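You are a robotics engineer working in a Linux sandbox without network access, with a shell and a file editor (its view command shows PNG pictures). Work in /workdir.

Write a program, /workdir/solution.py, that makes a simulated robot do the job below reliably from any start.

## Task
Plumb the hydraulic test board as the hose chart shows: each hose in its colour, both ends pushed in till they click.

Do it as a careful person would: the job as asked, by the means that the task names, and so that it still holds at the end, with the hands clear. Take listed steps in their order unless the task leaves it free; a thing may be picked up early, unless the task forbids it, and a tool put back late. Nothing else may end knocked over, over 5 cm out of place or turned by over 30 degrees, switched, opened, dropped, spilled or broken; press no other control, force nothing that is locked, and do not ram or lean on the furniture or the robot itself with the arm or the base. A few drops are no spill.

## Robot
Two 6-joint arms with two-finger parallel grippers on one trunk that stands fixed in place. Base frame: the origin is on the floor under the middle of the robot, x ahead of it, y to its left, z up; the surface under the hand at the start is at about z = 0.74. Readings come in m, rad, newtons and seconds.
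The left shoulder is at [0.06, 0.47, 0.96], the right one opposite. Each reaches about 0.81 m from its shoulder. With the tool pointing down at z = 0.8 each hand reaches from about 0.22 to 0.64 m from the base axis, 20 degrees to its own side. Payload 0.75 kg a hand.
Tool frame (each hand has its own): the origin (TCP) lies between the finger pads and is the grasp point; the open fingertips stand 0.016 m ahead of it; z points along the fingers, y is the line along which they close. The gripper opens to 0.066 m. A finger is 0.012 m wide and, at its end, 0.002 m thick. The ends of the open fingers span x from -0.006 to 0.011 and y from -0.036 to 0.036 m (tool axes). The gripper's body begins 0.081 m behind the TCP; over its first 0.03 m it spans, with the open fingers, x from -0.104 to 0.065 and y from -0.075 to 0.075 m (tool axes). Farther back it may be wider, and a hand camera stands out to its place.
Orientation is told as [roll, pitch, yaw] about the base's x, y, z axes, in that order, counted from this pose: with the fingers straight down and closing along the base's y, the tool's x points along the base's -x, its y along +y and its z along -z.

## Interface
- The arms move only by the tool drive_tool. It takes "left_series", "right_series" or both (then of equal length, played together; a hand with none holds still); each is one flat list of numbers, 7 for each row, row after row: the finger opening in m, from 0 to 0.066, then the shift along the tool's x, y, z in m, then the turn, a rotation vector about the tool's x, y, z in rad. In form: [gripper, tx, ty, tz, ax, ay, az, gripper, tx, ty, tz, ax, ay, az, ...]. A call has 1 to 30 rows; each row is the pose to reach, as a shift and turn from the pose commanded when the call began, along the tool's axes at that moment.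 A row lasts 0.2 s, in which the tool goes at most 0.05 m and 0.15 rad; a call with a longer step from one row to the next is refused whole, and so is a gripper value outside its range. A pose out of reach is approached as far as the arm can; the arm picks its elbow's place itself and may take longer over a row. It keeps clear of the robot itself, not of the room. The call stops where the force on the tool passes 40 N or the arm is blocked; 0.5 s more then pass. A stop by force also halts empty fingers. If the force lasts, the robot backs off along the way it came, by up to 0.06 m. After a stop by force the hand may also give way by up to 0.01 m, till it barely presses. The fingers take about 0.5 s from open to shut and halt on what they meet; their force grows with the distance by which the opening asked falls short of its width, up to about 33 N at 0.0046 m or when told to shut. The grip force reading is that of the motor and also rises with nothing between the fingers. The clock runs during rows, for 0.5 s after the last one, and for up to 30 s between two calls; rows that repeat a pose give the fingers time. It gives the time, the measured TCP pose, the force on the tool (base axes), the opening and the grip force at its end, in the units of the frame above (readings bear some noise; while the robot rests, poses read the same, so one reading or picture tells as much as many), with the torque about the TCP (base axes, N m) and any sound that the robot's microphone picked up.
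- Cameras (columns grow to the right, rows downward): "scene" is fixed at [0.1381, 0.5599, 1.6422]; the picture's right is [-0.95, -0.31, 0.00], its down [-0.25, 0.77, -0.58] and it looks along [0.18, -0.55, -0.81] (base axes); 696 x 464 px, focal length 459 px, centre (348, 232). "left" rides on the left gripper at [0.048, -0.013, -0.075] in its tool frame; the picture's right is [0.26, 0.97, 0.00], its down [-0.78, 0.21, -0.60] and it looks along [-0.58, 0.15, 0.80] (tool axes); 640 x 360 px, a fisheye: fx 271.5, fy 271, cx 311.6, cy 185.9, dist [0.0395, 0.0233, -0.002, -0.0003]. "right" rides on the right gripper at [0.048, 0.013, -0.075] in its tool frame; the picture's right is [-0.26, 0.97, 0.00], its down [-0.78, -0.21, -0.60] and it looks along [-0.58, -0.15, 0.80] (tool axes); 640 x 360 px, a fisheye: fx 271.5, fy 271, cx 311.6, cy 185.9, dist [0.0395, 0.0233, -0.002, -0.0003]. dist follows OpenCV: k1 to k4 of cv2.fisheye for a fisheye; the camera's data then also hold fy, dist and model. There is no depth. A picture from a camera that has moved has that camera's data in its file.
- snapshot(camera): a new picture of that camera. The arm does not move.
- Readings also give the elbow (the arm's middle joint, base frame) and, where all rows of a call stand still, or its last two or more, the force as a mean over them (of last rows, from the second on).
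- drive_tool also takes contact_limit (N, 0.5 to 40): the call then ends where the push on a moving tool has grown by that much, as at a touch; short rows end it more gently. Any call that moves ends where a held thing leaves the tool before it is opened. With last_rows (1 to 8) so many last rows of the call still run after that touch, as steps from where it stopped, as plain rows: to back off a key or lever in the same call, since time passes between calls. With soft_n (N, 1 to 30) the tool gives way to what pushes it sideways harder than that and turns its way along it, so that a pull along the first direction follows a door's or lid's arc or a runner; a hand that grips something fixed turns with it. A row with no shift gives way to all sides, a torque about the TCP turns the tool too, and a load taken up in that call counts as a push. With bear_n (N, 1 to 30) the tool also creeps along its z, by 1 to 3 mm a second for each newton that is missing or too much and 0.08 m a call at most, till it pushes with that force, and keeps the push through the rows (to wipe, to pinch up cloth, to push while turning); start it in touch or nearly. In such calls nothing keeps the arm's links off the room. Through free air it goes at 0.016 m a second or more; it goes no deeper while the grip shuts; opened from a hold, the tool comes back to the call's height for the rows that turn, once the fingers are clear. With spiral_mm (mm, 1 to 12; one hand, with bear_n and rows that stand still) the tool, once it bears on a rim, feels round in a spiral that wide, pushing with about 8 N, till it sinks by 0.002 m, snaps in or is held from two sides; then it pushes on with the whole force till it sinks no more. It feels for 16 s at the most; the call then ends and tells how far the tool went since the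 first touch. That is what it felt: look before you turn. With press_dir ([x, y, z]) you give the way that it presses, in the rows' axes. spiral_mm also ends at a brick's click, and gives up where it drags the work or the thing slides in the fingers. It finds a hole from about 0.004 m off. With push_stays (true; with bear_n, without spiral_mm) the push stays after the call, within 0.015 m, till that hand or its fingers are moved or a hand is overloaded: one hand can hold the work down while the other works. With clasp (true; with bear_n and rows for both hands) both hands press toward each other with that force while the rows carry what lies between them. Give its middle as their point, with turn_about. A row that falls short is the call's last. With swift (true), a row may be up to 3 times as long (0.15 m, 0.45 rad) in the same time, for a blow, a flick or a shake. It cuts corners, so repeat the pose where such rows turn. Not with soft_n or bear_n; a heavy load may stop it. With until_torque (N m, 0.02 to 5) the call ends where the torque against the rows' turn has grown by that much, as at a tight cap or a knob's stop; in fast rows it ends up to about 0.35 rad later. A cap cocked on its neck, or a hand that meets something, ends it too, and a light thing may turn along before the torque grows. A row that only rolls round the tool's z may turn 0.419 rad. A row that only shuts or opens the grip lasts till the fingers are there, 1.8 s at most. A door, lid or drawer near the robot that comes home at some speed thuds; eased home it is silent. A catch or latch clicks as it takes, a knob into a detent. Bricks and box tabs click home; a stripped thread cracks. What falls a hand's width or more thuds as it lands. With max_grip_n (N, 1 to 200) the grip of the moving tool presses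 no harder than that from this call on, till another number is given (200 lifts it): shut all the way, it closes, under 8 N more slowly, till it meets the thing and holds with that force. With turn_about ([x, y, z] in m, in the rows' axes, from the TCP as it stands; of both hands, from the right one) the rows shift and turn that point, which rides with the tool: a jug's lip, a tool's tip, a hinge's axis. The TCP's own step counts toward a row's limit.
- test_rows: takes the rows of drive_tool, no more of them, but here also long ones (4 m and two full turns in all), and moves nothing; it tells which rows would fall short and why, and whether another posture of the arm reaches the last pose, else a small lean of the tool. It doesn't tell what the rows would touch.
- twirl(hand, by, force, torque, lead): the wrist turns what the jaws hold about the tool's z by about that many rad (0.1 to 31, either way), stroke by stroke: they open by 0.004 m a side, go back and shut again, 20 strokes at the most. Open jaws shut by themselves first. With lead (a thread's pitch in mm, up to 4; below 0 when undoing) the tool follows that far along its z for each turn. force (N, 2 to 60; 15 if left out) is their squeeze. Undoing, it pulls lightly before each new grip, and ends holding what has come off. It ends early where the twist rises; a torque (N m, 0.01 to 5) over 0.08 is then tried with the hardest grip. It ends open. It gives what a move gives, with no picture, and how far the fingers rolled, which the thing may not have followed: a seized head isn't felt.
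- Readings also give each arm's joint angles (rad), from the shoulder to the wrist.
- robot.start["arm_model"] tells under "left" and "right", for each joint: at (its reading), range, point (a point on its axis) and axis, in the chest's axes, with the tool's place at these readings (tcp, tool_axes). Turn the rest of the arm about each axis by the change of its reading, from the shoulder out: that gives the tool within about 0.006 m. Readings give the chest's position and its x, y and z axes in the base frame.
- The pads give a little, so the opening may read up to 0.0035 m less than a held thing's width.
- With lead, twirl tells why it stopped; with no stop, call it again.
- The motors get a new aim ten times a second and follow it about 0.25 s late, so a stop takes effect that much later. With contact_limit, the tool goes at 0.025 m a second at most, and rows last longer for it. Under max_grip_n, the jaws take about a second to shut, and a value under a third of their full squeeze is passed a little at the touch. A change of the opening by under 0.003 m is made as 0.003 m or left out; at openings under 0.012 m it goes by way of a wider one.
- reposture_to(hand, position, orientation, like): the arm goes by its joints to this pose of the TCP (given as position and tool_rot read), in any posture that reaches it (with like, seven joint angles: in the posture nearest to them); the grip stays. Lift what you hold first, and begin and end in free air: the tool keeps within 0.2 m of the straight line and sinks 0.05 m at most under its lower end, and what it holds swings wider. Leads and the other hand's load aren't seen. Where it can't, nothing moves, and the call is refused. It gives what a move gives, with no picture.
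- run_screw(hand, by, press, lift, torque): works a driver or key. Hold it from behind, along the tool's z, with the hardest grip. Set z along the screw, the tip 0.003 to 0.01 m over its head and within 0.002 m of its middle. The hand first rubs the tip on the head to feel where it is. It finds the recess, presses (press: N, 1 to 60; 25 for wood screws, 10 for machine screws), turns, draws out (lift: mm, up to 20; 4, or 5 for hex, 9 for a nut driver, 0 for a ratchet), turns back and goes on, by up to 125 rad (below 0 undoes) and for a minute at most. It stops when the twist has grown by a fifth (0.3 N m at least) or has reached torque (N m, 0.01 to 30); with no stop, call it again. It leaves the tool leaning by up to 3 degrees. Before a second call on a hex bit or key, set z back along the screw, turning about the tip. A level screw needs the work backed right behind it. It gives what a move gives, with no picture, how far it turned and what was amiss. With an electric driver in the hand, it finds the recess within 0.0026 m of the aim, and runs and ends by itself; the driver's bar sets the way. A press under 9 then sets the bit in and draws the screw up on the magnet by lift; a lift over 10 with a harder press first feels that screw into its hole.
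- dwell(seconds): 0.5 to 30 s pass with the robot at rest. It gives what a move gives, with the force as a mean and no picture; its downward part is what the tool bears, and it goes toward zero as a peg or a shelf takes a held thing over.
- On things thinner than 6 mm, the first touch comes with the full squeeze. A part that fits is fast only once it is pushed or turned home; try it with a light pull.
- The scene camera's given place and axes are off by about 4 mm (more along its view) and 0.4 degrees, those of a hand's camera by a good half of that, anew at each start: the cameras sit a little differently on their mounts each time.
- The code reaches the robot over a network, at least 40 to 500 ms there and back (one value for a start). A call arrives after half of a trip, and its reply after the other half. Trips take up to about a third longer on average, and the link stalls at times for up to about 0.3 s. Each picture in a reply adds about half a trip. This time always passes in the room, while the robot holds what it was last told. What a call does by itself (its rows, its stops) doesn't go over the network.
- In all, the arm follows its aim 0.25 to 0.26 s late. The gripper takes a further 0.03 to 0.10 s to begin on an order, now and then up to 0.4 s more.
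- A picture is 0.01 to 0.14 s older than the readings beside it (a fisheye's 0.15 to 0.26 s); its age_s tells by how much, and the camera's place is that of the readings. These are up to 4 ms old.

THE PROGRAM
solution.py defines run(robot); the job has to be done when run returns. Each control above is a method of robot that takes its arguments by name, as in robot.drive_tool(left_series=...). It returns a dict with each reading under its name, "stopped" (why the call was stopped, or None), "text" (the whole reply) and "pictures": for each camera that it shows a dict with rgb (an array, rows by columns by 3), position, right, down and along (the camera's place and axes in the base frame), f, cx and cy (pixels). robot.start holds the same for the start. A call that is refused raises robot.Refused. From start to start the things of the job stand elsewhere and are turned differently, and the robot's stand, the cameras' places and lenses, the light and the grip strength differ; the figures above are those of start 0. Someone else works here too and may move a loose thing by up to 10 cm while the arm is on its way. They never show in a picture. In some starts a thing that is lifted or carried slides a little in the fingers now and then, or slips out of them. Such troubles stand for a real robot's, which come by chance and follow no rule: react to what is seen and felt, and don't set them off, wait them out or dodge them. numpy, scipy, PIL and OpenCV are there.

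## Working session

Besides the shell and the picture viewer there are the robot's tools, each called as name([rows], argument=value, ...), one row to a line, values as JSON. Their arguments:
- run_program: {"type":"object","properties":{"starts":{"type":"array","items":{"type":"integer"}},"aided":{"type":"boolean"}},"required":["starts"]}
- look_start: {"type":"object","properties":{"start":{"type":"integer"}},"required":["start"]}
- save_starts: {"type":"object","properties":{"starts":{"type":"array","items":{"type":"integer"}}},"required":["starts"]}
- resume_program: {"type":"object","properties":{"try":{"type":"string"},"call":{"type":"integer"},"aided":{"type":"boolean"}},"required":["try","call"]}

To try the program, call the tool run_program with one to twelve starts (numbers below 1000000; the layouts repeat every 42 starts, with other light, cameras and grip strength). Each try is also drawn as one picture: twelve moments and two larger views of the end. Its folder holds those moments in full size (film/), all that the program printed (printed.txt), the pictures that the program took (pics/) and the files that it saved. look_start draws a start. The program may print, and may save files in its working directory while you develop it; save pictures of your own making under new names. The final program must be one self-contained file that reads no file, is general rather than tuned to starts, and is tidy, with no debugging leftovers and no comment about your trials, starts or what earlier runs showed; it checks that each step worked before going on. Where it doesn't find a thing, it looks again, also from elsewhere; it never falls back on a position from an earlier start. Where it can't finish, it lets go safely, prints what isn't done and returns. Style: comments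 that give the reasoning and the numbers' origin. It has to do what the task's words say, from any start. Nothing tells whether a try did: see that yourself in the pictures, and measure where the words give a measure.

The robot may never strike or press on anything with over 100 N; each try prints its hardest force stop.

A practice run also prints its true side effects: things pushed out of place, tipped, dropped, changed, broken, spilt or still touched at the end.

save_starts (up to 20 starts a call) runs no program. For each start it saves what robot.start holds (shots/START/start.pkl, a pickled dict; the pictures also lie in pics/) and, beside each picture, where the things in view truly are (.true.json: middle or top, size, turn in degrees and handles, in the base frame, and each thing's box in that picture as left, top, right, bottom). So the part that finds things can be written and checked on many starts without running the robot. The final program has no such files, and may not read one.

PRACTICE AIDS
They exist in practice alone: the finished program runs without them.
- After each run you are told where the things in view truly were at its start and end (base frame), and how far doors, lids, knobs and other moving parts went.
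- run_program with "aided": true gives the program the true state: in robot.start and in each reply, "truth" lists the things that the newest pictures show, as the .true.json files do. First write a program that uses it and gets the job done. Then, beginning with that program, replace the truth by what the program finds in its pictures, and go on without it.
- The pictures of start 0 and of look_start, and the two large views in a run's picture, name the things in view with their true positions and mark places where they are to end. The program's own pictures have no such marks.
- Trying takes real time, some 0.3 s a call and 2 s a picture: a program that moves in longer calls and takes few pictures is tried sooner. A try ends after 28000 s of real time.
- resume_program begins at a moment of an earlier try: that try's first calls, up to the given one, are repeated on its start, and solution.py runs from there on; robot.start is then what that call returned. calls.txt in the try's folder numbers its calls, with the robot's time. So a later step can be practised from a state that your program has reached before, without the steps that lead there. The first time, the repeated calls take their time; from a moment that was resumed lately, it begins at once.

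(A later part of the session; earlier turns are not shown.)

```bash
cd /workdir; cat src/80_job.py
```

```text
# ------------------------------------------------------------------ the order of work
# Each hand starts in the middle of the board and works outward, so it never has to reach
# through a finished hose.  Neither reaches the far ports of the other, so hoses that lie on
# the wrong side are passed over first, while the manifold's top is still bare.

ROWS = {"left": CHART[3::-1], "right": CHART[4:]}

# Where to look when a hose isn't at its side's usual place (x, y outward in the board frame).
LOOKOUTS = [(0.06, 0.22), (0.06, 0.33), (0.02, 0.12), (0.2, 0.28), (0.15, 0.1), (0.03, -0.05), (0.0, 0.42), (-0.09, 0.2)]


class Job:
    def __init__(self, robot):
        self.robot, self.board = robot, Board()
        self.room = Room(self.board)
        self.hands = [Hand(Arm(robot, side), self.room) for side in ("left", "right")]

    # -------------------------------------------------------------- getting ready

    def calibrate(self):
        arms = [hand.arm for hand in self.hands]
        calibration = Calibration(arms, self.board)
        for arm in arms:
            calibration.add(arm.view_of(self.robot.start["pictures"][arm.side]))
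        for arm in arms[::-1]:
            if not arm.swing(arm.aims([arm.home])[0]):
                arm.move(arm.home)
        for hand in self.hands:
            arm, greys = hand.arm, []
            for higher in (0, 0.03, 0.06):
                for x, y, z, inward, lean, roll in CALIBRATION_POSES:
                    axes = leaning(-arm.outward * inward * DEG, lean * DEG) @ about(2, arm.outward * roll * DEG)
                    _, posture = self.room.best(arm, hand.spot(x, y, z + higher)[None], axes[None])
                    if posture is not None and arm.move(posture, rest=SETTLE):
                        view = arm.look()
                        if calibration.add(view):
                            greys += self.manifold_greys(view)
                if calibration.count(arm) >= 5:
                    break
            else:
                return False
            if greys:
                arm.gains = 1 / np.median(greys, 0)
            log(arm.side, (arm.errors * np.repeat([57.3, 57.3, 1000, 57.3, 1000], 3)).round(1), self.board.place, arm.gains.round(3))  # dev
            hand.go_home()
        log(np.array([np.sqrt((m ** 2).mean()) for m in calibration.misses(np.r_[arms[0].errors, arms[1].errors, self.board.place])]).round(2))  # dev
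        return True

    def manifold_greys(self, view):
        """The bare metal between the ports is grey, so its tint is the camera's."""
        points = self.board.to_base([(0, y, PORT_Z) for y in np.linspace(-0.114, 0.114, 7)])
        samples = view.read(view.rgb, view.project(points)).astype(float)[view.sees(points) > 0.9]
        return [rgb / rgb.mean() for rgb in samples if rgb.min() > 60 and rgb.max() < 240]

    # -------------------------------------------------------------- finding and taking

    def near_ends(self, hand, views, colour):
        """The plugs of this colour that lie toward the robot on a hand's side: the clear ones,
        innermost first, and then the doubtful ones."""
        def beside(points):
            x, y, _ = self.board.from_base(points).T
            return (y * hand.arm.outward > 0.18) & (x < 0.19)

        plugs, ends = [plug for view in views for plug in hand.plugs_in([view], colour, beside, flat=True)], []
        log(' near ends', colour, [show(p) for p in plugs])  # dev
        for plug in sorted(plugs, key=lambda p: -p.score):
            if plug.score > FAIR_SCORE and all(norm(plug.middle - end.middle) > 0.018 for end in ends):
                ends.append(plug)
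        hand.resting[colour] = ends
        return sorted(ends, key=lambda p: (-min(p.score, GOOD_SCORE), abs(p.middle[1] - self.board.place[1])))

    def unplumbed(self, colour, rows):
        """How many of these hoses have this colour and are in no port yet."""
        return sum(row[0] == colour and not any(name in self.room.seated for name in row[1:]) for row in rows)

    def free_ends(self, hand, colour):
        """Ends of a hose that is in no port yet: from the usual view, then from farther afield.
        One that has strayed onto the board goes first, or it could pass for its twin's loose end."""
        near = self.near_ends(hand, hand.survey(), colour)
        if 0 < len(near) < self.unplumbed(colour, ROWS[hand.arm.side]):
            yield from self.ends_on_board(hand, colour)
        yield from near
        for x, y in LOOKOUTS:
            view = hand.view(hand.spot(x, y), DOWN, 0.22)
            plugs = hand.plugs_in([view], colour) if view else []
            log(' lookout', x, y, [show(p) for p in plugs])  # dev
            yield from (p for p in plugs if p.score > FAIR_SCORE)

    def tethered_ends(self, hand, colour, anchor, expected):
        """The loose end of the hose in port `anchor`, as against those of other hoses of its colour.
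        They lie where they lay before, or too far off: a hose leaves each plug straight before it bends,
        and what is left of it has to span the rest.  Where that leaves two, neither is given."""
        port = self.board.port(anchor)
        top = port * [1, 1, 0] + (PLUG_TOP + 0.03) * UP
        others = [plug for side in self.hands for plug in side.resting.get(colour, ())]

        def belongs(plug):
            return norm(plug.at(PLUG_LENGTH + 0.03) - top) < HOSE_LENGTH - 0.03 and not any(
                norm(plug.middle - other.middle) < 0.03 and plug.axis @ other.axis > 0.8 for other in others)

        around_port = [port + 0.14 * heading(azimuth(expected - port) + a * DEG) for a in (0, 50, -50, 100, -100, 180)]
        for spot in [expected, *around_port]:
            view = hand.view(spot * [1, 1, 0] + 0.755 * UP, DOWN, 0.22, hand.arm.home)
            plugs = hand.plugs_in([view], colour, lambda p: norm(p - port) < HOSE_LENGTH + 0.03) if view else []
            log(' loose end?', [show(p) + tell(hand.arm, colour, p) for p in plugs])  # dev
            plugs = [p for p in plugs if p.score > FAIR_SCORE and belongs(p)]
            if self.unplumbed(colour, CHART) and sum(p.score > 0.6 for p in plugs) > 1:
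                log('AMBIGUOUS')  # dev
                return
            yield from sorted(plugs, key=lambda p: -p.score - 0.2 * p.axis @ level(p.middle - port))

    def fetch(self, hand, colour, firm_grips, search, known=None):
        """Take a plug.  A failed grasp may have moved things, so the search then starts afresh.
        No place is tried more than twice, and two searches that find nothing are enough."""
        tried, in_vain = [], 0
        for _ in range(7):
            for plug in itertools.chain([known] if known and not tried else [], search()):
                if sum(norm(plug.middle - place) < 0.015 for place in tried) < 2:
                    tried.append(plug.middle)
                    if hand.pick(colour, plug, firm_grips):
                        break
            else:
                in_vain += 1
            if hand.held or in_vain == 2:
                break
        return bool(hand.held)

    # -------------------------------------------------------------- passing over

    def give(self, colour, giver, taker):
        """Lay one end of a hose along the manifold, where both hands reach.  Gives that plug."""
        log('== give', colour, giver.arm.side)  # dev
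        laid = None
        if self.fetch(giver, colour, (), lambda: self.free_ends(giver, colour)) and giver.peel():
            middles = taker.spot(-0.005, np.linspace(-0.1, 0.1, 11), PORT_Z)
            across = np.full(len(middles), self.board.place[2] + taker.arm.outward * np.pi / 2)
            laid = giver.lay(middles, across, 15 * np.abs(middles[:, 1] - 0.05 * taker.arm.outward))
            giver.set_down()
        giver.go_home()
        return laid

    def receive(self, colour, taker, laid):
        """Take that end, lift the hose clear of the board and lay it beyond the taker's own."""
        log('== receive', colour, taker.arm.side)  # dev
        taker.survey()
        taken = self.fetch(taker, colour, (), lambda: self.ends_on_board(taker, colour), laid)
        if taken and taker.peel():
            taker.park(0.42)
            taker.set_down()
        taker.go_home()
        return taken

    def ends_on_board(self, hand, colour):
        for x, y in ((0, 0), (0, 0.1), (0, -0.1), (0.1, 0)):
            view = hand.view(hand.spot(x, y, 0.76), DOWN, 0.2)
            plugs = hand.plugs_in([view], colour, lambda p: np.abs(self.board.from_base(p)[:, 1]) < 0.18) if view else []
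            log(' on board', x, y, [show(p) for p in plugs])  # dev
            yield from (p for p in plugs if p.score > FAIR_SCORE)

    def passes(self):
        """The hoses that lie on the wrong side, as (colour, giver, taker).  The hands take turns,
        so that neither side of the table gets crowded."""
        ends = {colour: [] for colour in COLOURS}
        for hand in self.hands:
            views = hand.survey()
            for colour in COLOURS:
                # A straight hose shows the end that points at the robot.  A curled one may show its
                # other end as well, so such ends count less.
                ends[colour] += [(p.score - 0.12 * (p.axis[0] > 0), hand) for p in self.near_ends(hand, views, colour)]
            hand.go_home()
        ways = [], []
        for passes, (taker, giver) in zip(ways, (self.hands, self.hands[::-1])):
            for colour, count in collections.Counter(row[0] for row in ROWS[taker.arm.side]).items():
                # The chart tells how many hoses there are, so that many of the best fits are taken
                # as real.  One that wasn't seen on either side is worth a search by the giver.
                real = sorted(ends[colour], key=lambda end: -end[0])[:count]
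                passes += [(colour, giver, taker)] * (count - sum(hand is taker for _, hand in real))
            # The outermost goes first, to make room for the hose that its giver gets in return.
            lanes = {colour: abs(self.board.from_base(plugs[0].middle)[1]) for colour, plugs in giver.resting.items() if plugs}
            passes.sort(key=lambda one: -lanes.get(one[0], 0))
        log('== passes', [(c, g.arm.side) for w in ways for c, g, _ in w])  # dev
        return [one for turn in itertools.zip_longest(*ways) for one in turn if one]

    def share_out(self):
        """Pass hoses over, and count again, till each side has the ones it needs."""
        for _ in range(3):
            passed = 0
            for colour, giver, taker in self.passes():
                passed += self.receive(colour, taker, self.give(colour, giver, taker))
                checkpoint(self)  # dev
            if not passed:
                break

    # -------------------------------------------------------------- plumbing

    def connect(self, hand, colour, *ports):
        """Plug in one hose, an end at a time.  An end that won't go in is laid down and taken afresh.
        If the second end can't be got at, the hose is lifted out by the first, for a new start."""
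        room, known = self.room, None
        for _ in range(8):
            name = next((name for name in ports if name not in room.seated), None)
            anchor = next((name for name in ports if name in room.seated), None)
            if name is None:
                break
            log('== plug', colour, name, 'anchor', anchor)  # dev
            landing = room.trailing[1] if room.trailing else hand.landing(anchor or name)
            search = (lambda: self.tethered_ends(hand, colour, anchor, landing)) if anchor else (
                lambda: self.free_ends(hand, colour))
            if not self.fetch(hand, colour, hand.firm_grips(name), search, known):
                room.trailing = None
                if not (anchor and hand.unplug(anchor)):
                    break
                hand.park(0.29)
                hand.set_down()
                known = None
                continue
            if hand.firm and anchor:
                hand.plug_in(name, self.board.port(anchor), TETHERED)
            elif not anchor and hand.peel() and hand.firm:
                # Lifted clear and lowered again, the other end lands where it can be taken.  On the
                # way to the port it tips over and slides, by about 3 cm toward the board.
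                landing = hand.landing(name)
                over = landing + 0.03 * level(landing - self.board.port(name))
                log('  landing', landing.round(3))  # dev
                if hand.dangle(over, hand.carried().axis) and hand.plug_in(name, landing, (0, 0)):
                    room.trailing = name, landing
            known = hand.put_aside(anchor)
            checkpoint(self)  # dev
        room.trailing = None

    def inspect(self, hand, heard=False):
        """Strike off the plugs that have come out again.  From above, a plug's collar passes for a
        ring by up to 0.73, and a bare ring mostly by over 0.8; so unless a plug was `heard` to
        come out, it takes a clear ring."""
        log('== inspect', hand.arm.side)  # dev
        for name in hand.empty_ports(0.76 if heard else 0.82):
            self.room.seated.pop(name, None)

    def missing(self, rows):
        return [row for row in rows if not all(name in self.room.seated for name in row[1:])]

    def plumb(self, hand):
        """Connect a hand's hoses, always the innermost that is missing, in two goes each at most."""
        goes = []
        while row := next((row for row in self.missing(ROWS[hand.arm.side]) if goes.count(row) < 2), None):
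            goes.append(row)
            pops = hand.arm.sounds.count("pop")
            self.connect(hand, *row)
            if hand.arm.sounds.count("pop") > pops:         # the sound of a plug that is pulled out
                self.inspect(hand, heard=True)
        hand.go_home()

    def work(self):
        if not self.calibrate():
            print("The board's ports could not be found.")
            return
        checkpoint(self)  # dev
        self.share_out()
        checkpoint(self)  # dev
        self.plumb_all()

    def plumb_all(self):
        for _ in range(2):
            for hand in self.hands:
                self.plumb(hand)
            for hand in self.hands:
                self.inspect(hand)
                hand.go_home()
            if not self.missing(CHART):
                break

    def finish(self):
        for hand in self.hands:
            hand.set_down()
            hand.go_home()
        for colour, one, other in self.missing(CHART):
            print(f"Not done: the {colour} hose from {one} to {other}.")
        if not self.missing(CHART):
            print("All hoses are in, and each end has clicked.")


def run(robot):
    job = Job(robot)
    for step in (job.work, job.finish):
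        try:
            step()
        except (robot.Refused, ValueError) as error:
            log(traceback.format_exc())  # dev
            print("Stopped early:", error)
```

```bash
cd /workdir; sed -n 262,386p src/70_hand.py
```

```text
        grasp = plug and self.grasp_for(plug, firm_grips, views)
        if grasp:
            self.take(colour, plug, views, *grasp)
            if firm_grips and not (self.held and self.firm):
                self.awkward = np.r_[self.awkward, [plug.middle]]
        self.room.trailing = None if self.held else trailing
        return bool(grasp)

    def take(self, colour, plug, views, posture, opening, firm, values):
        arm = self.arm
        fingers = chain(arm.shoulder, posture)[3][:, 1]
        above = unit(UP - fingers[2] * fingers)             # the fingers straddle the plug all this way
        if not self.room.travel(arm, self.shifted(posture, 0.025 * above), opening=opening, rest=SETTLE):
            return
        views.append(arm.look())
        plug = refine_plug(views, colour, plug, 0.0012, 0.04, self.ill_placed)
        now = plug_scores(views[-1:], colour, plug.tip[None], plug.axis[None], plug.roll, 0.001)[0]
        log('  above', show(plug), 'now %.2f' % now, 'firm' if firm else 'LOOSE', (np.ravel(values) * [57.3, 1000, 57.3, 1, 1000]).round(), opening, posture.round(2))  # dev
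        if now < 0.65 * plug.score:                         # it is no longer where it was
            return
        position, axes = (v[0] for v in grasp_poses(plug, *values))
        arm.move(arm.posture(position, axes), pace=0.006, rest=SETTLE)
        miss = position - arm.pose[0]
        if norm(miss[:2]) > 0.002 or not -0.004 < miss[2] < 0.002:
            arm.move(arm.posture(position + 0.012 * above, axes), pace=0.012, rest=0, learn=False)
            arm.move(arm.posture(position + miss * [0.7, 0.7, 0.4], axes), pace=0.005, rest=SETTLE, learn=False)
        views.append(arm.look())
        plug = refine_plug(views, colour, plug, 0.001, 0.03, self.ill_placed)
        position, axes = views[-1].tool
        arm.grip(0)
        # The pads draw the plug onto their middle plane.
        self.held = Plug((plug.tip - position) @ axes * [1, 0, 1], plug.axis @ axes * [1, 0, 1], roll=plug.roll)
        self.colour, self.firm = colour, firm and self.holds_firmly()
        log('  picked', show(plug), tell(arm, colour, plug), 'miss', (miss * 1000).round(1), inhand(self.held), 'y %.1f' % ((plug.at(0.023) - position) @ axes[:, 1] * 1000), 'w', arm.width)  # dev
        if not 0.001 < arm.width < 0.0135:                  # nothing, or a hose along with the plug
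            self.let_go(above)
            return
        self.lumps = self.lumps[norm(self.lumps - plug.middle) > 0.025]
        self.resting[colour] = [p for p in self.resting.get(colour, ()) if norm(p.middle - plug.middle) > 0.015]
        self.shift(0.025 * above, rest=0)
        self.still_held()

    def holds_firmly(self):
        """Whether the pads are well over the plug's body, which reads 0.0105 across its flats."""
        back, deeper, _ = (self.held.tip - PINCH) @ frames(self.held.axis, [1, 0, 0])[:, [2, 0, 1]]
        return self.arm.width > 0.0095 and 0.017 < back < 0.0305 and deeper > -0.0032

    def still_held(self):
        if self.arm.width < 0.001:
            if self.held: log('LOST')  # dev
            self.held = None
        return self.held is not None

    def let_go(self, away):
        self.arm.grip(STRADDLE)
        self.held = None
        self.shift(BACK_OFF * away, rest=0)

    # -------------------------------------------------------------- carrying and laying down

    def hang(self, over, pointing, **how):
        """Lift the held end till the other hangs AIRBORNE above `over`.  That one's tip hangs 0.085 m
        behind the held one's, and 0.274 m lower if the held plug is level, less as it points down."""
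        swing, dip, roll, short, cost = options(
            both_ways((0, 0), (20, 0.3), (40, 0.8), (70, 2)), [(d * DEG, cost) for d, cost in ((0, 2), (20, 0), (45, 0), (65, 0))],
            both_ways((0, 0), (25, 0.3), (50, 0.8)), [(0, 0), (0.04, 1.5), (0.08, 3), (0.14, 5)])
        direction = azimuth(pointing) + swing
        axes = dipping(direction, dip)
        tips = over + heading(direction) * (0.085 + short)[:, None] + (AIRBORNE + 0.274 - 0.055 * dip)[:, None] * UP
        _, posture = self.room.best(self.arm, *holding(self.held, tips, axes, downward(axes, roll)), cost,
                                    opening=STRADDLE)
        if posture is None: log('NO DANGLE')  # dev
        return posture is not None and self.room.travel(self.arm, posture, self.held, pace=0.025, **how)

    def peel(self):
        """Lift a free hose toward its far end, unless that leads among the finished ones.  Drawn away
        lengthwise, it would drag along any hose that lies across it, even over the table's edge."""
        plug = self.carried()
        tail = plug.middle - (HOSE_LENGTH + PLUG_LENGTH) * level(plug.axis)
        if not self.room.seated or self.board.from_base(tail)[1] * self.arm.outward > 0.16:
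            self.hang(tail * [1, 1, 0] + TABLE_Z * UP, plug.axis, rest=3)
            log('  peel', show(self.carried()), self.arm.q.round(2))  # dev
        return self.still_held()

    def dangle(self, over, pointing):
        """Carry a free hose high, and stand its other end on this point.  Tells whether it is still held.
        A hose creeps after the hand with a time constant of 1.5 s, so it gets 3 s to catch up."""
        if self.hang(over, pointing, heights=(1.0, 1.1), rest=15):
            self.shift(AIRBORNE * DOWN, rest=0)
            log('  dangle', show(self.carried()), self.arm.q.round(2))  # dev
        return self.still_held()

    def place_for(self, middles, directions, cost):
        """The posture that lays the held plug down at the best of these places, and that plug."""
        cost = cost + 2 * (norm(middles[:, None, :2] - self.awkward[:, :2]) < 0.025).sum(1)
        which, roll, extra = options(list(enumerate(cost)), both_ways((0, 0), (15, 0.3), (30, 0.8), (45, 1.5)))
        axes, middles = heading(directions[which.astype(int)]), middles[which.astype(int)]
        tips = middles * [1, 1, 0] + np.outer(self.room.ground(middles) + LYING_Z, UP) + axes * PLUG_LENGTH / 2
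        # Where the hand has no room to lay it flat, it lets go a little higher up, or tip first.
        for lift, dip in ((0.001, 0), (0.004, 0), (0.008, 0), (0.016, 0), (0.03, 0), (0.01, 30), (0.045, 0), (0.03, 45)):
            tilted = dipping(azimuth(axes), dip * DEG)
            poses = holding(self.held, tips + lift * UP, tilted, downward(tilted, roll))
            index, posture = self.room.best(self.arm, *poses, extra, opening=STRADDLE, finger_room=0)
            if posture is not None:
                return posture, Plug(tips[index], axes[index], 1)
        return None, None

    def lay(self, middles, directions, cost, tethered=False):
        """Lay the held plug down, the hose in line behind it.  Gives the plug as it should lie."""
        posture, plug = self.place_for(middles, directions, cost)
        if posture is None:
            log('NO PLACE')  # dev
            return None
        if not tethered:
            tail = plug.middle - 0.305 * plug.axis          # any farther, and it would rake up other hoses
            if not self.dangle(tail * [1, 1, 0] + self.room.ground(tail) * UP, plug.axis):
                return None
        if not self.room.travel(self.arm, self.shifted(posture, 0.03 * UP), self.held, TETHERED, pace=0.025, rest=0):
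            return None
        self.arm.move(posture, pace=0.008)
        if not self.still_held():
            return None
        self.let_go(UP)
        log('  laid', show(plug), posture.round(2))  # dev
        self.lumps = np.r_[self.lumps, plug.at(np.linspace(0.01, 0.03, 3)[:, None])]
```

```bash
cd /workdir; cat src/50_arm.py src/55_calibration.py
```

```text
# ------------------------------------------------------------------ arms
# The readings come from the motors.  The true joint angles differ from them by a constant, and
# the camera and the shoulder sit a little off their places; all is fitted from pictures of the ports.
# Outside this class, all poses and joint angles are true ones.

# A joint comes to rest short of its aim by its friction, and the loaded ones sag (rad).
FRICTION = np.array([1.3, 14.3, 8.2, 4.5, 4.7, 4.3]) / 1000
SAG = np.array([0, 18, 5.5, 0, 0, 0]) / 1000
STIFFNESS = np.array([130, 260, 260, 110, 130, 50])         # N m / rad
OPEN = 0.066
SETTLE = 3      # rows of rest before a picture, which is up to 0.26 s older than its readings


def numbers(values):
    return [float(v) for v in np.ravel(values)]


class Arm:
    def __init__(self, robot, side):
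        self.robot, self.side = robot, side
        self.outward = 1 if side == "left" else -1
        self.signs = np.array([-1, 1, 1, -1, 1, -1]) if side == "left" else np.ones(6)
        self.nominal = np.array([0.06, 0.47 * self.outward, 0.96])      # the shoulder, as the robot has it
        # Out of the other arm's way, over its own side of the table.
        self.home = inverse(self.nominal, np.array([0.33, 0.42 * self.outward, 0.98]), TOOL_DOWN)[0]
        self.gains = np.ones(3)             # the camera's white balance
        self.errors = np.zeros(15)          # joint offsets, the camera's shift and turn, the shoulder's shift
        self.sag, self.friction, self.way = SAG.copy(), FRICTION.copy(), np.zeros(6)
        self.sounds = []                    # what the microphone has picked up
        self.note(robot.start)
        self.command, self.opening = self.read - self.sag, min(self.width, OPEN)
        camera = View(robot.start["pictures"][side])
        _, _, tcp, axes = chain(self.nominal, self.read)
        self.mount = (camera.position - tcp) @ axes, axes.T @ camera.axes

    def note(self, reply):
        axes = Rotation.from_euler("xyz", reply[f"{self.side}_tool_rot"]).as_matrix() @ TOOL_DOWN
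        rough = np.delete(reply[f"{self.side}_joint angles"], 2) * self.signs
        self.read = self.angles(reply[f"{self.side}_position"], axes, rough)
        self.width = reply[f"{self.side}_gripper_width"]
        self.force = np.array(reply[f"{self.side}_ft_force"])  # dev
        self.listen(reply)

    def listen(self, reply):
        self.sounds += [word for word in ("snap", "pop") if word in str(reply.get("heard"))]
        if reply.get("heard"): log('HEARD', reply["heard"])  # dev

    def call(self, control, **arguments):
        """The robot's reply to a move, or None if it refused."""
        try:
            reply = getattr(self.robot, control)(**arguments)
        except self.robot.Refused:
            log('REFUSED', control, self.robot.log[-1][2])  # dev
            return None
        self.note(reply)
        if reply["stopped"]:
            self.command = self.read.copy()     # after a stop the robot aims at where it is
            log('STOPPED', said(reply)[:200])  # dev
        if "out of reach" in reply["text"]: log('SHORT', said(reply)[:200])  # dev
        if "leant" in reply["text"]: log('LEANT', said(reply)[:200])  # dev
        return reply

    def angles(self, position, axes, rough):
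        """Read joint angles (noise 2 mrad), sharpened by the read pose (0.1 mm, 0.5 mrad)."""
        q, weight = rough, np.repeat([1e4, 2e3], 3)
        for _ in range(3):
            _, _, tcp, now = chain(self.nominal, q)
            miss = np.r_[weight * np.r_[position - tcp, turn_vector(axes @ now.T)], 200 * (rough - q)]
            q = q + np.linalg.lstsq(np.r_[weight[:, None] * jacobian(self.nominal, q), 200 * np.eye(6)],
                                    miss, rcond=None)[0]
        return q

    @property
    def shoulder(self):
        return self.nominal + self.errors[12:]

    @property
    def q(self):
        return self.read + self.errors[:6]

    @property
    def pose(self):
        return chain(self.shoulder, self.q)[2:]

    def posture(self, position, axes):
        return nearest_posture(self.shoulder, position, axes, self.q)

    def raised(self, q, height):
        """A posture with the TCP lifted to this height, and drawn in as far as that takes."""
        _, _, tcp, axes = chain(self.shoulder, q)
        for pull in (0, 0.03, 0.06, 0.1, 0.15):
            lifted = tcp + max(height - tcp[2], 0) * UP + pull * unit((self.shoulder - tcp) * [1, 1, 0])
            posture = nearest_posture(self.shoulder, lifted, axes, q)
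            if np.all(spare_range(posture) > 0.05) and np.abs(posture - q).max() < 1.2:
                return posture
        return q

    # -------------------------------------------------------------- seeing

    def camera(self, read, errors):
        _, _, tcp, axes = chain(self.nominal + errors[12:], read + errors[:6])
        return tcp + axes @ (self.mount[0] + errors[6:9]), axes @ turn(errors[9:12]) @ self.mount[1]

    def view_of(self, picture):
        view = View(picture)
        # The arm creeps a little after a move; the camera's place is fresher than the reading.
        axes = view.axes @ self.mount[1].T
        self.read = self.angles(view.position - axes @ self.mount[0], axes, self.read)
        view.arm, view.angles, view.opening, view.gains = self, self.read, self.width, self.gains
        return self.replace(view)

    def replace(self, view):
        """Put a view where the present calibration says it was taken."""
        view.position, view.axes = self.camera(view.angles, self.errors)
        view.tool = chain(self.shoulder, view.angles + self.errors[:6])[2:]
        view.hide_fingers(view.opening, *view.tool)
        return view

    def look(self):
        reply = self.robot.snapshot(camera=self.side)
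        self.listen(reply)
        return self.view_of(reply["pictures"][self.side])

    # -------------------------------------------------------------- moving

    def line(self, start, goal, count):
        """Postures that carry the TCP straight from `start` to `goal` while the wrist's joints
        turn evenly, which also leads smoothly past the stretched wrist."""
        share = np.linspace(0, 1, count + 1)[1:, None]
        path = start + share * (goal - start)
        a, b = chain(self.shoulder, np.array([start, goal]))[2]
        for _ in range(4):
            tcp = chain(self.shoulder, path)[2]
            jac = np.stack([(chain(self.shoulder, path + 1e-5 * e)[2] - tcp) / 1e-5 for e in np.eye(6)[:3]], -1)
            step = np.linalg.solve(np.swapaxes(jac, 1, 2) @ jac + 1e-4 * np.eye(3),
                                   np.swapaxes(jac, 1, 2) @ (a + share * (b - a) - tcp)[..., None])
            path[:, :3] += np.clip(step[..., 0], -0.4, 0.4)
        return path

    def route(self, postures, pace):
        """One posture a row through the given ones; `pace` is the TCP's step in metres."""
        path = [self.q[None]]
        for goal in postures:
            start = path[-1][-1]
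            fine = np.r_[start[None], self.line(start, goal, 12)]
            _, _, tcp, axes = chain(self.shoulder, fine)
            turned = Rotation.from_matrix(np.swapaxes(axes[:-1], 1, 2) @ axes[1:]).magnitude()
            # A row may turn the tool by 0.15 rad; the rest is room for the friction lead.
            rows = max(norm(np.diff(tcp, axis=0)).max() / pace, turned.max() / 0.11,
                       np.abs(np.diff(fine, axis=0)).max() / 0.17)
            path.append(self.line(start, goal, max(1, int(np.ceil(12 * rows)))))
        return np.concatenate(path[1:])

    def aims(self, path):
        """What to command so that the joints, lagging by friction and sag, follow `path`."""
        aims, way, turned_at = [], self.way.copy(), self.q
        for q in path:
            moved = np.abs(q - turned_at) > 0.0012
            way = np.where(moved, np.sign(q - turned_at), way)
            turned_at = np.where(moved, q, turned_at)
            aims.append(q - self.errors[:6] - self.sag + self.friction * way)
        self.way = way
        return np.array(aims)

    def drive(self, aims):
        """Drive through commanded joint angles, 30 rows a call, until something stops the arm."""
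        _, _, tcp, axes = chain(self.nominal, np.r_[self.command[None], aims])
        steps = np.maximum(norm(np.diff(tcp, axis=0)) / 0.047,
                           Rotation.from_matrix(np.swapaxes(axes[:-1], 1, 2) @ axes[1:]).magnitude() / 0.14)
        aims = np.concatenate([np.linspace(a, b, int(n) + 2)[1:]
                               for a, b, n in zip([self.command, *aims], aims, steps)])
        for part in np.array_split(aims, -(-len(aims) // 30)):
            _, _, tcp, axes = chain(self.nominal, np.r_[self.command[None], part])
            rows = np.c_[np.full(len(part), self.opening), (tcp[1:] - tcp[0]) @ axes[0],
                         turn_vector(axes[0].T @ axes[1:])]
            reply = self.call("drive_tool", **{f"{self.side}_series": numbers(rows)})
            if reply is None or reply["stopped"] or "out of reach" in reply["text"]:
                # A row that falls short ends the call, and leaves the robot's aim unknown.  That
                # has to be set anew, as all rows count from it.
                if not (reply and reply["stopped"]):
                    self.command = self.read - self.sag
                    self.swing(self.command)
                return False
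            self.command = part[-1]
        return True

    def swing(self, aim):
        """Go by the joints to these commanded angles."""
        _, _, tcp, axes = chain(self.nominal, aim)
        reply = self.call(
            "reposture_to", hand=self.side, position=numbers(tcp), like=numbers(np.insert(aim * self.signs, 2, 0)),
            orientation=numbers(Rotation.from_matrix(axes @ TOOL_DOWN).as_euler("xyz")))
        if reply is None or reply["stopped"]:
            return False
        self.command = aim
        return True

    def send(self, aims):
        """Go through commanded joint angles.  Rows of poses can't tell the robot which way to take
        past the stretched wrist, so that bit of the way, 0.1 rad to either side, goes by the joints."""
        if not np.isfinite(aims).all():
            return False
        pitch = aims[:, 4] * np.sign(self.command[4])
        if pitch.min() > -0.1:
            return self.drive(aims)
        beyond = int(np.argmax(pitch <= -0.1))
        before = int(np.argmax(pitch < 0.1))
        if before and not self.drive(aims[:before]):
            return False
        return (self.swing(aims[beyond]) or self.drive(aims[before:beyond + 1])) and self.send(aims[beyond:])

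    def move(self, *postures, pace=0.035, opening=None, rest=1, learn=True):
        """Go through postures and stand still for `rest` rows.  Tells whether the arm got there."""
        if not np.isfinite(postures).all():
            return False
        if opening is not None:
            self.opening = float(np.clip(opening, 0, OPEN))
        start, path = self.q, self.route(postures, pace)
        aims = self.aims(path)
        done = self.send(np.r_[aims, np.tile(aims[-1], (rest, 1))])
        miss = self.q - path[-1]
        if done and learn and np.abs(miss).max() < 0.025:
            clear = np.abs(path[-1] - path[max(0, len(path) - 6)] if len(path) > 5 else path[-1] - start) > 0.01
            self.sag += 0.3 * miss * clear
            self.friction = np.clip(self.friction - 0.15 * miss * clear * self.way, 0.3 * FRICTION, 2 * FRICTION)
        if np.abs(miss).max() > 0.05: log('MISS', miss.round(2))  # dev
        return done

    def relax(self):
        """Aim at where the arm is, so that it neither presses nor pulls beyond its friction."""
        self.way = np.zeros(6)
        return self.send(self.aims([self.q] * 2))

    def grip(self, opening):
        self.opening = float(np.clip(opening, 0, OPEN))
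        # Fingers that scrub on the table can trip the force stop; that also takes the load off.
        if not self.relax():
            self.relax()


# ------------------------------------------------------------------ calibration

# What is known beforehand: the arm's and the wrist's joint offsets (rad), the camera's shift (m)
# and turn (rad), the shoulder's shift (m).
ERROR_SPREAD = np.repeat([0.025, 0.07, 0.003, 0.005, 0.003], 3)


class Calibration:
    """Fits both arms' errors and the board's place to all port rings seen so far."""

    def __init__(self, arms, board):
        self.arms, self.board, self.sightings = arms, board, []

    def count(self, arm):
        return sum(view.arm is arm for view, _, _ in self.sightings)

    def add(self, view):
        ports = self.board.to_base(PORT_POINTS)
        if self.count(view.arm) < 3:
            indices, pixels = recognise_ports(view, ports)
        else:
            indices, pixels = measure_rings(view, ports, 0.009)
            if len(indices) >= 4:
                indices, pixels = measure_rings(resect(view, ports[indices], pixels), ports, 0.002)
        if len(indices) < 4:
            return False
        kept = copy.copy(view)
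        kept.rgb = kept.free = kept.maps = None
        self.sightings.append((kept, indices, pixels))
        self.fit()
        view.arm.replace(view)
        return True

    def misses(self, x):
        ports = self.board.to_base(PORT_POINTS, x[-3:])
        errors = dict(zip(self.arms, np.split(x[:-3], 2)))
        return [view.placed(*view.arm.camera(view.angles, errors[view.arm])).project(ports[indices]) - pixels
                for view, indices, pixels in self.sightings]

    def fit(self):
        def residuals(x):
            return np.r_[np.concatenate(self.misses(x)).ravel() / 0.6, x[:-3] / np.tile(ERROR_SPREAD, 2) / 2,
                         (x[-3:] - Board().place) / 0.2]

        x = robust_fit(residuals, np.r_[self.arms[0].errors, self.arms[1].errors, self.board.place],
                       rounds=5 if len(self.sightings) < 8 else 2, scale=2.5)
        (self.arms[0].errors, self.arms[1].errors), self.board.place = np.split(x[:-3], 2), x[-3:]


# Places over the board (x, y toward the arm's own side, z; azimuth inward, lean and roll in
# degrees) that show many rings and between them turn every wrist joint far both ways.
CALIBRATION_POSES = [(0.0, 0.13, 0.9, 100, -30, -20), (0.03, 0.07, 0.86, 110, 30, -80),
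                     (0.02, 0.02, 0.86, 90, 20, 70), (-0.01, 0.01, 0.9, 90, 50, -30),
                     (0.01, -0.02, 0.88, 0, 40, -10), (0.04, 0.17, 0.86, 10, -20, 0)]
```

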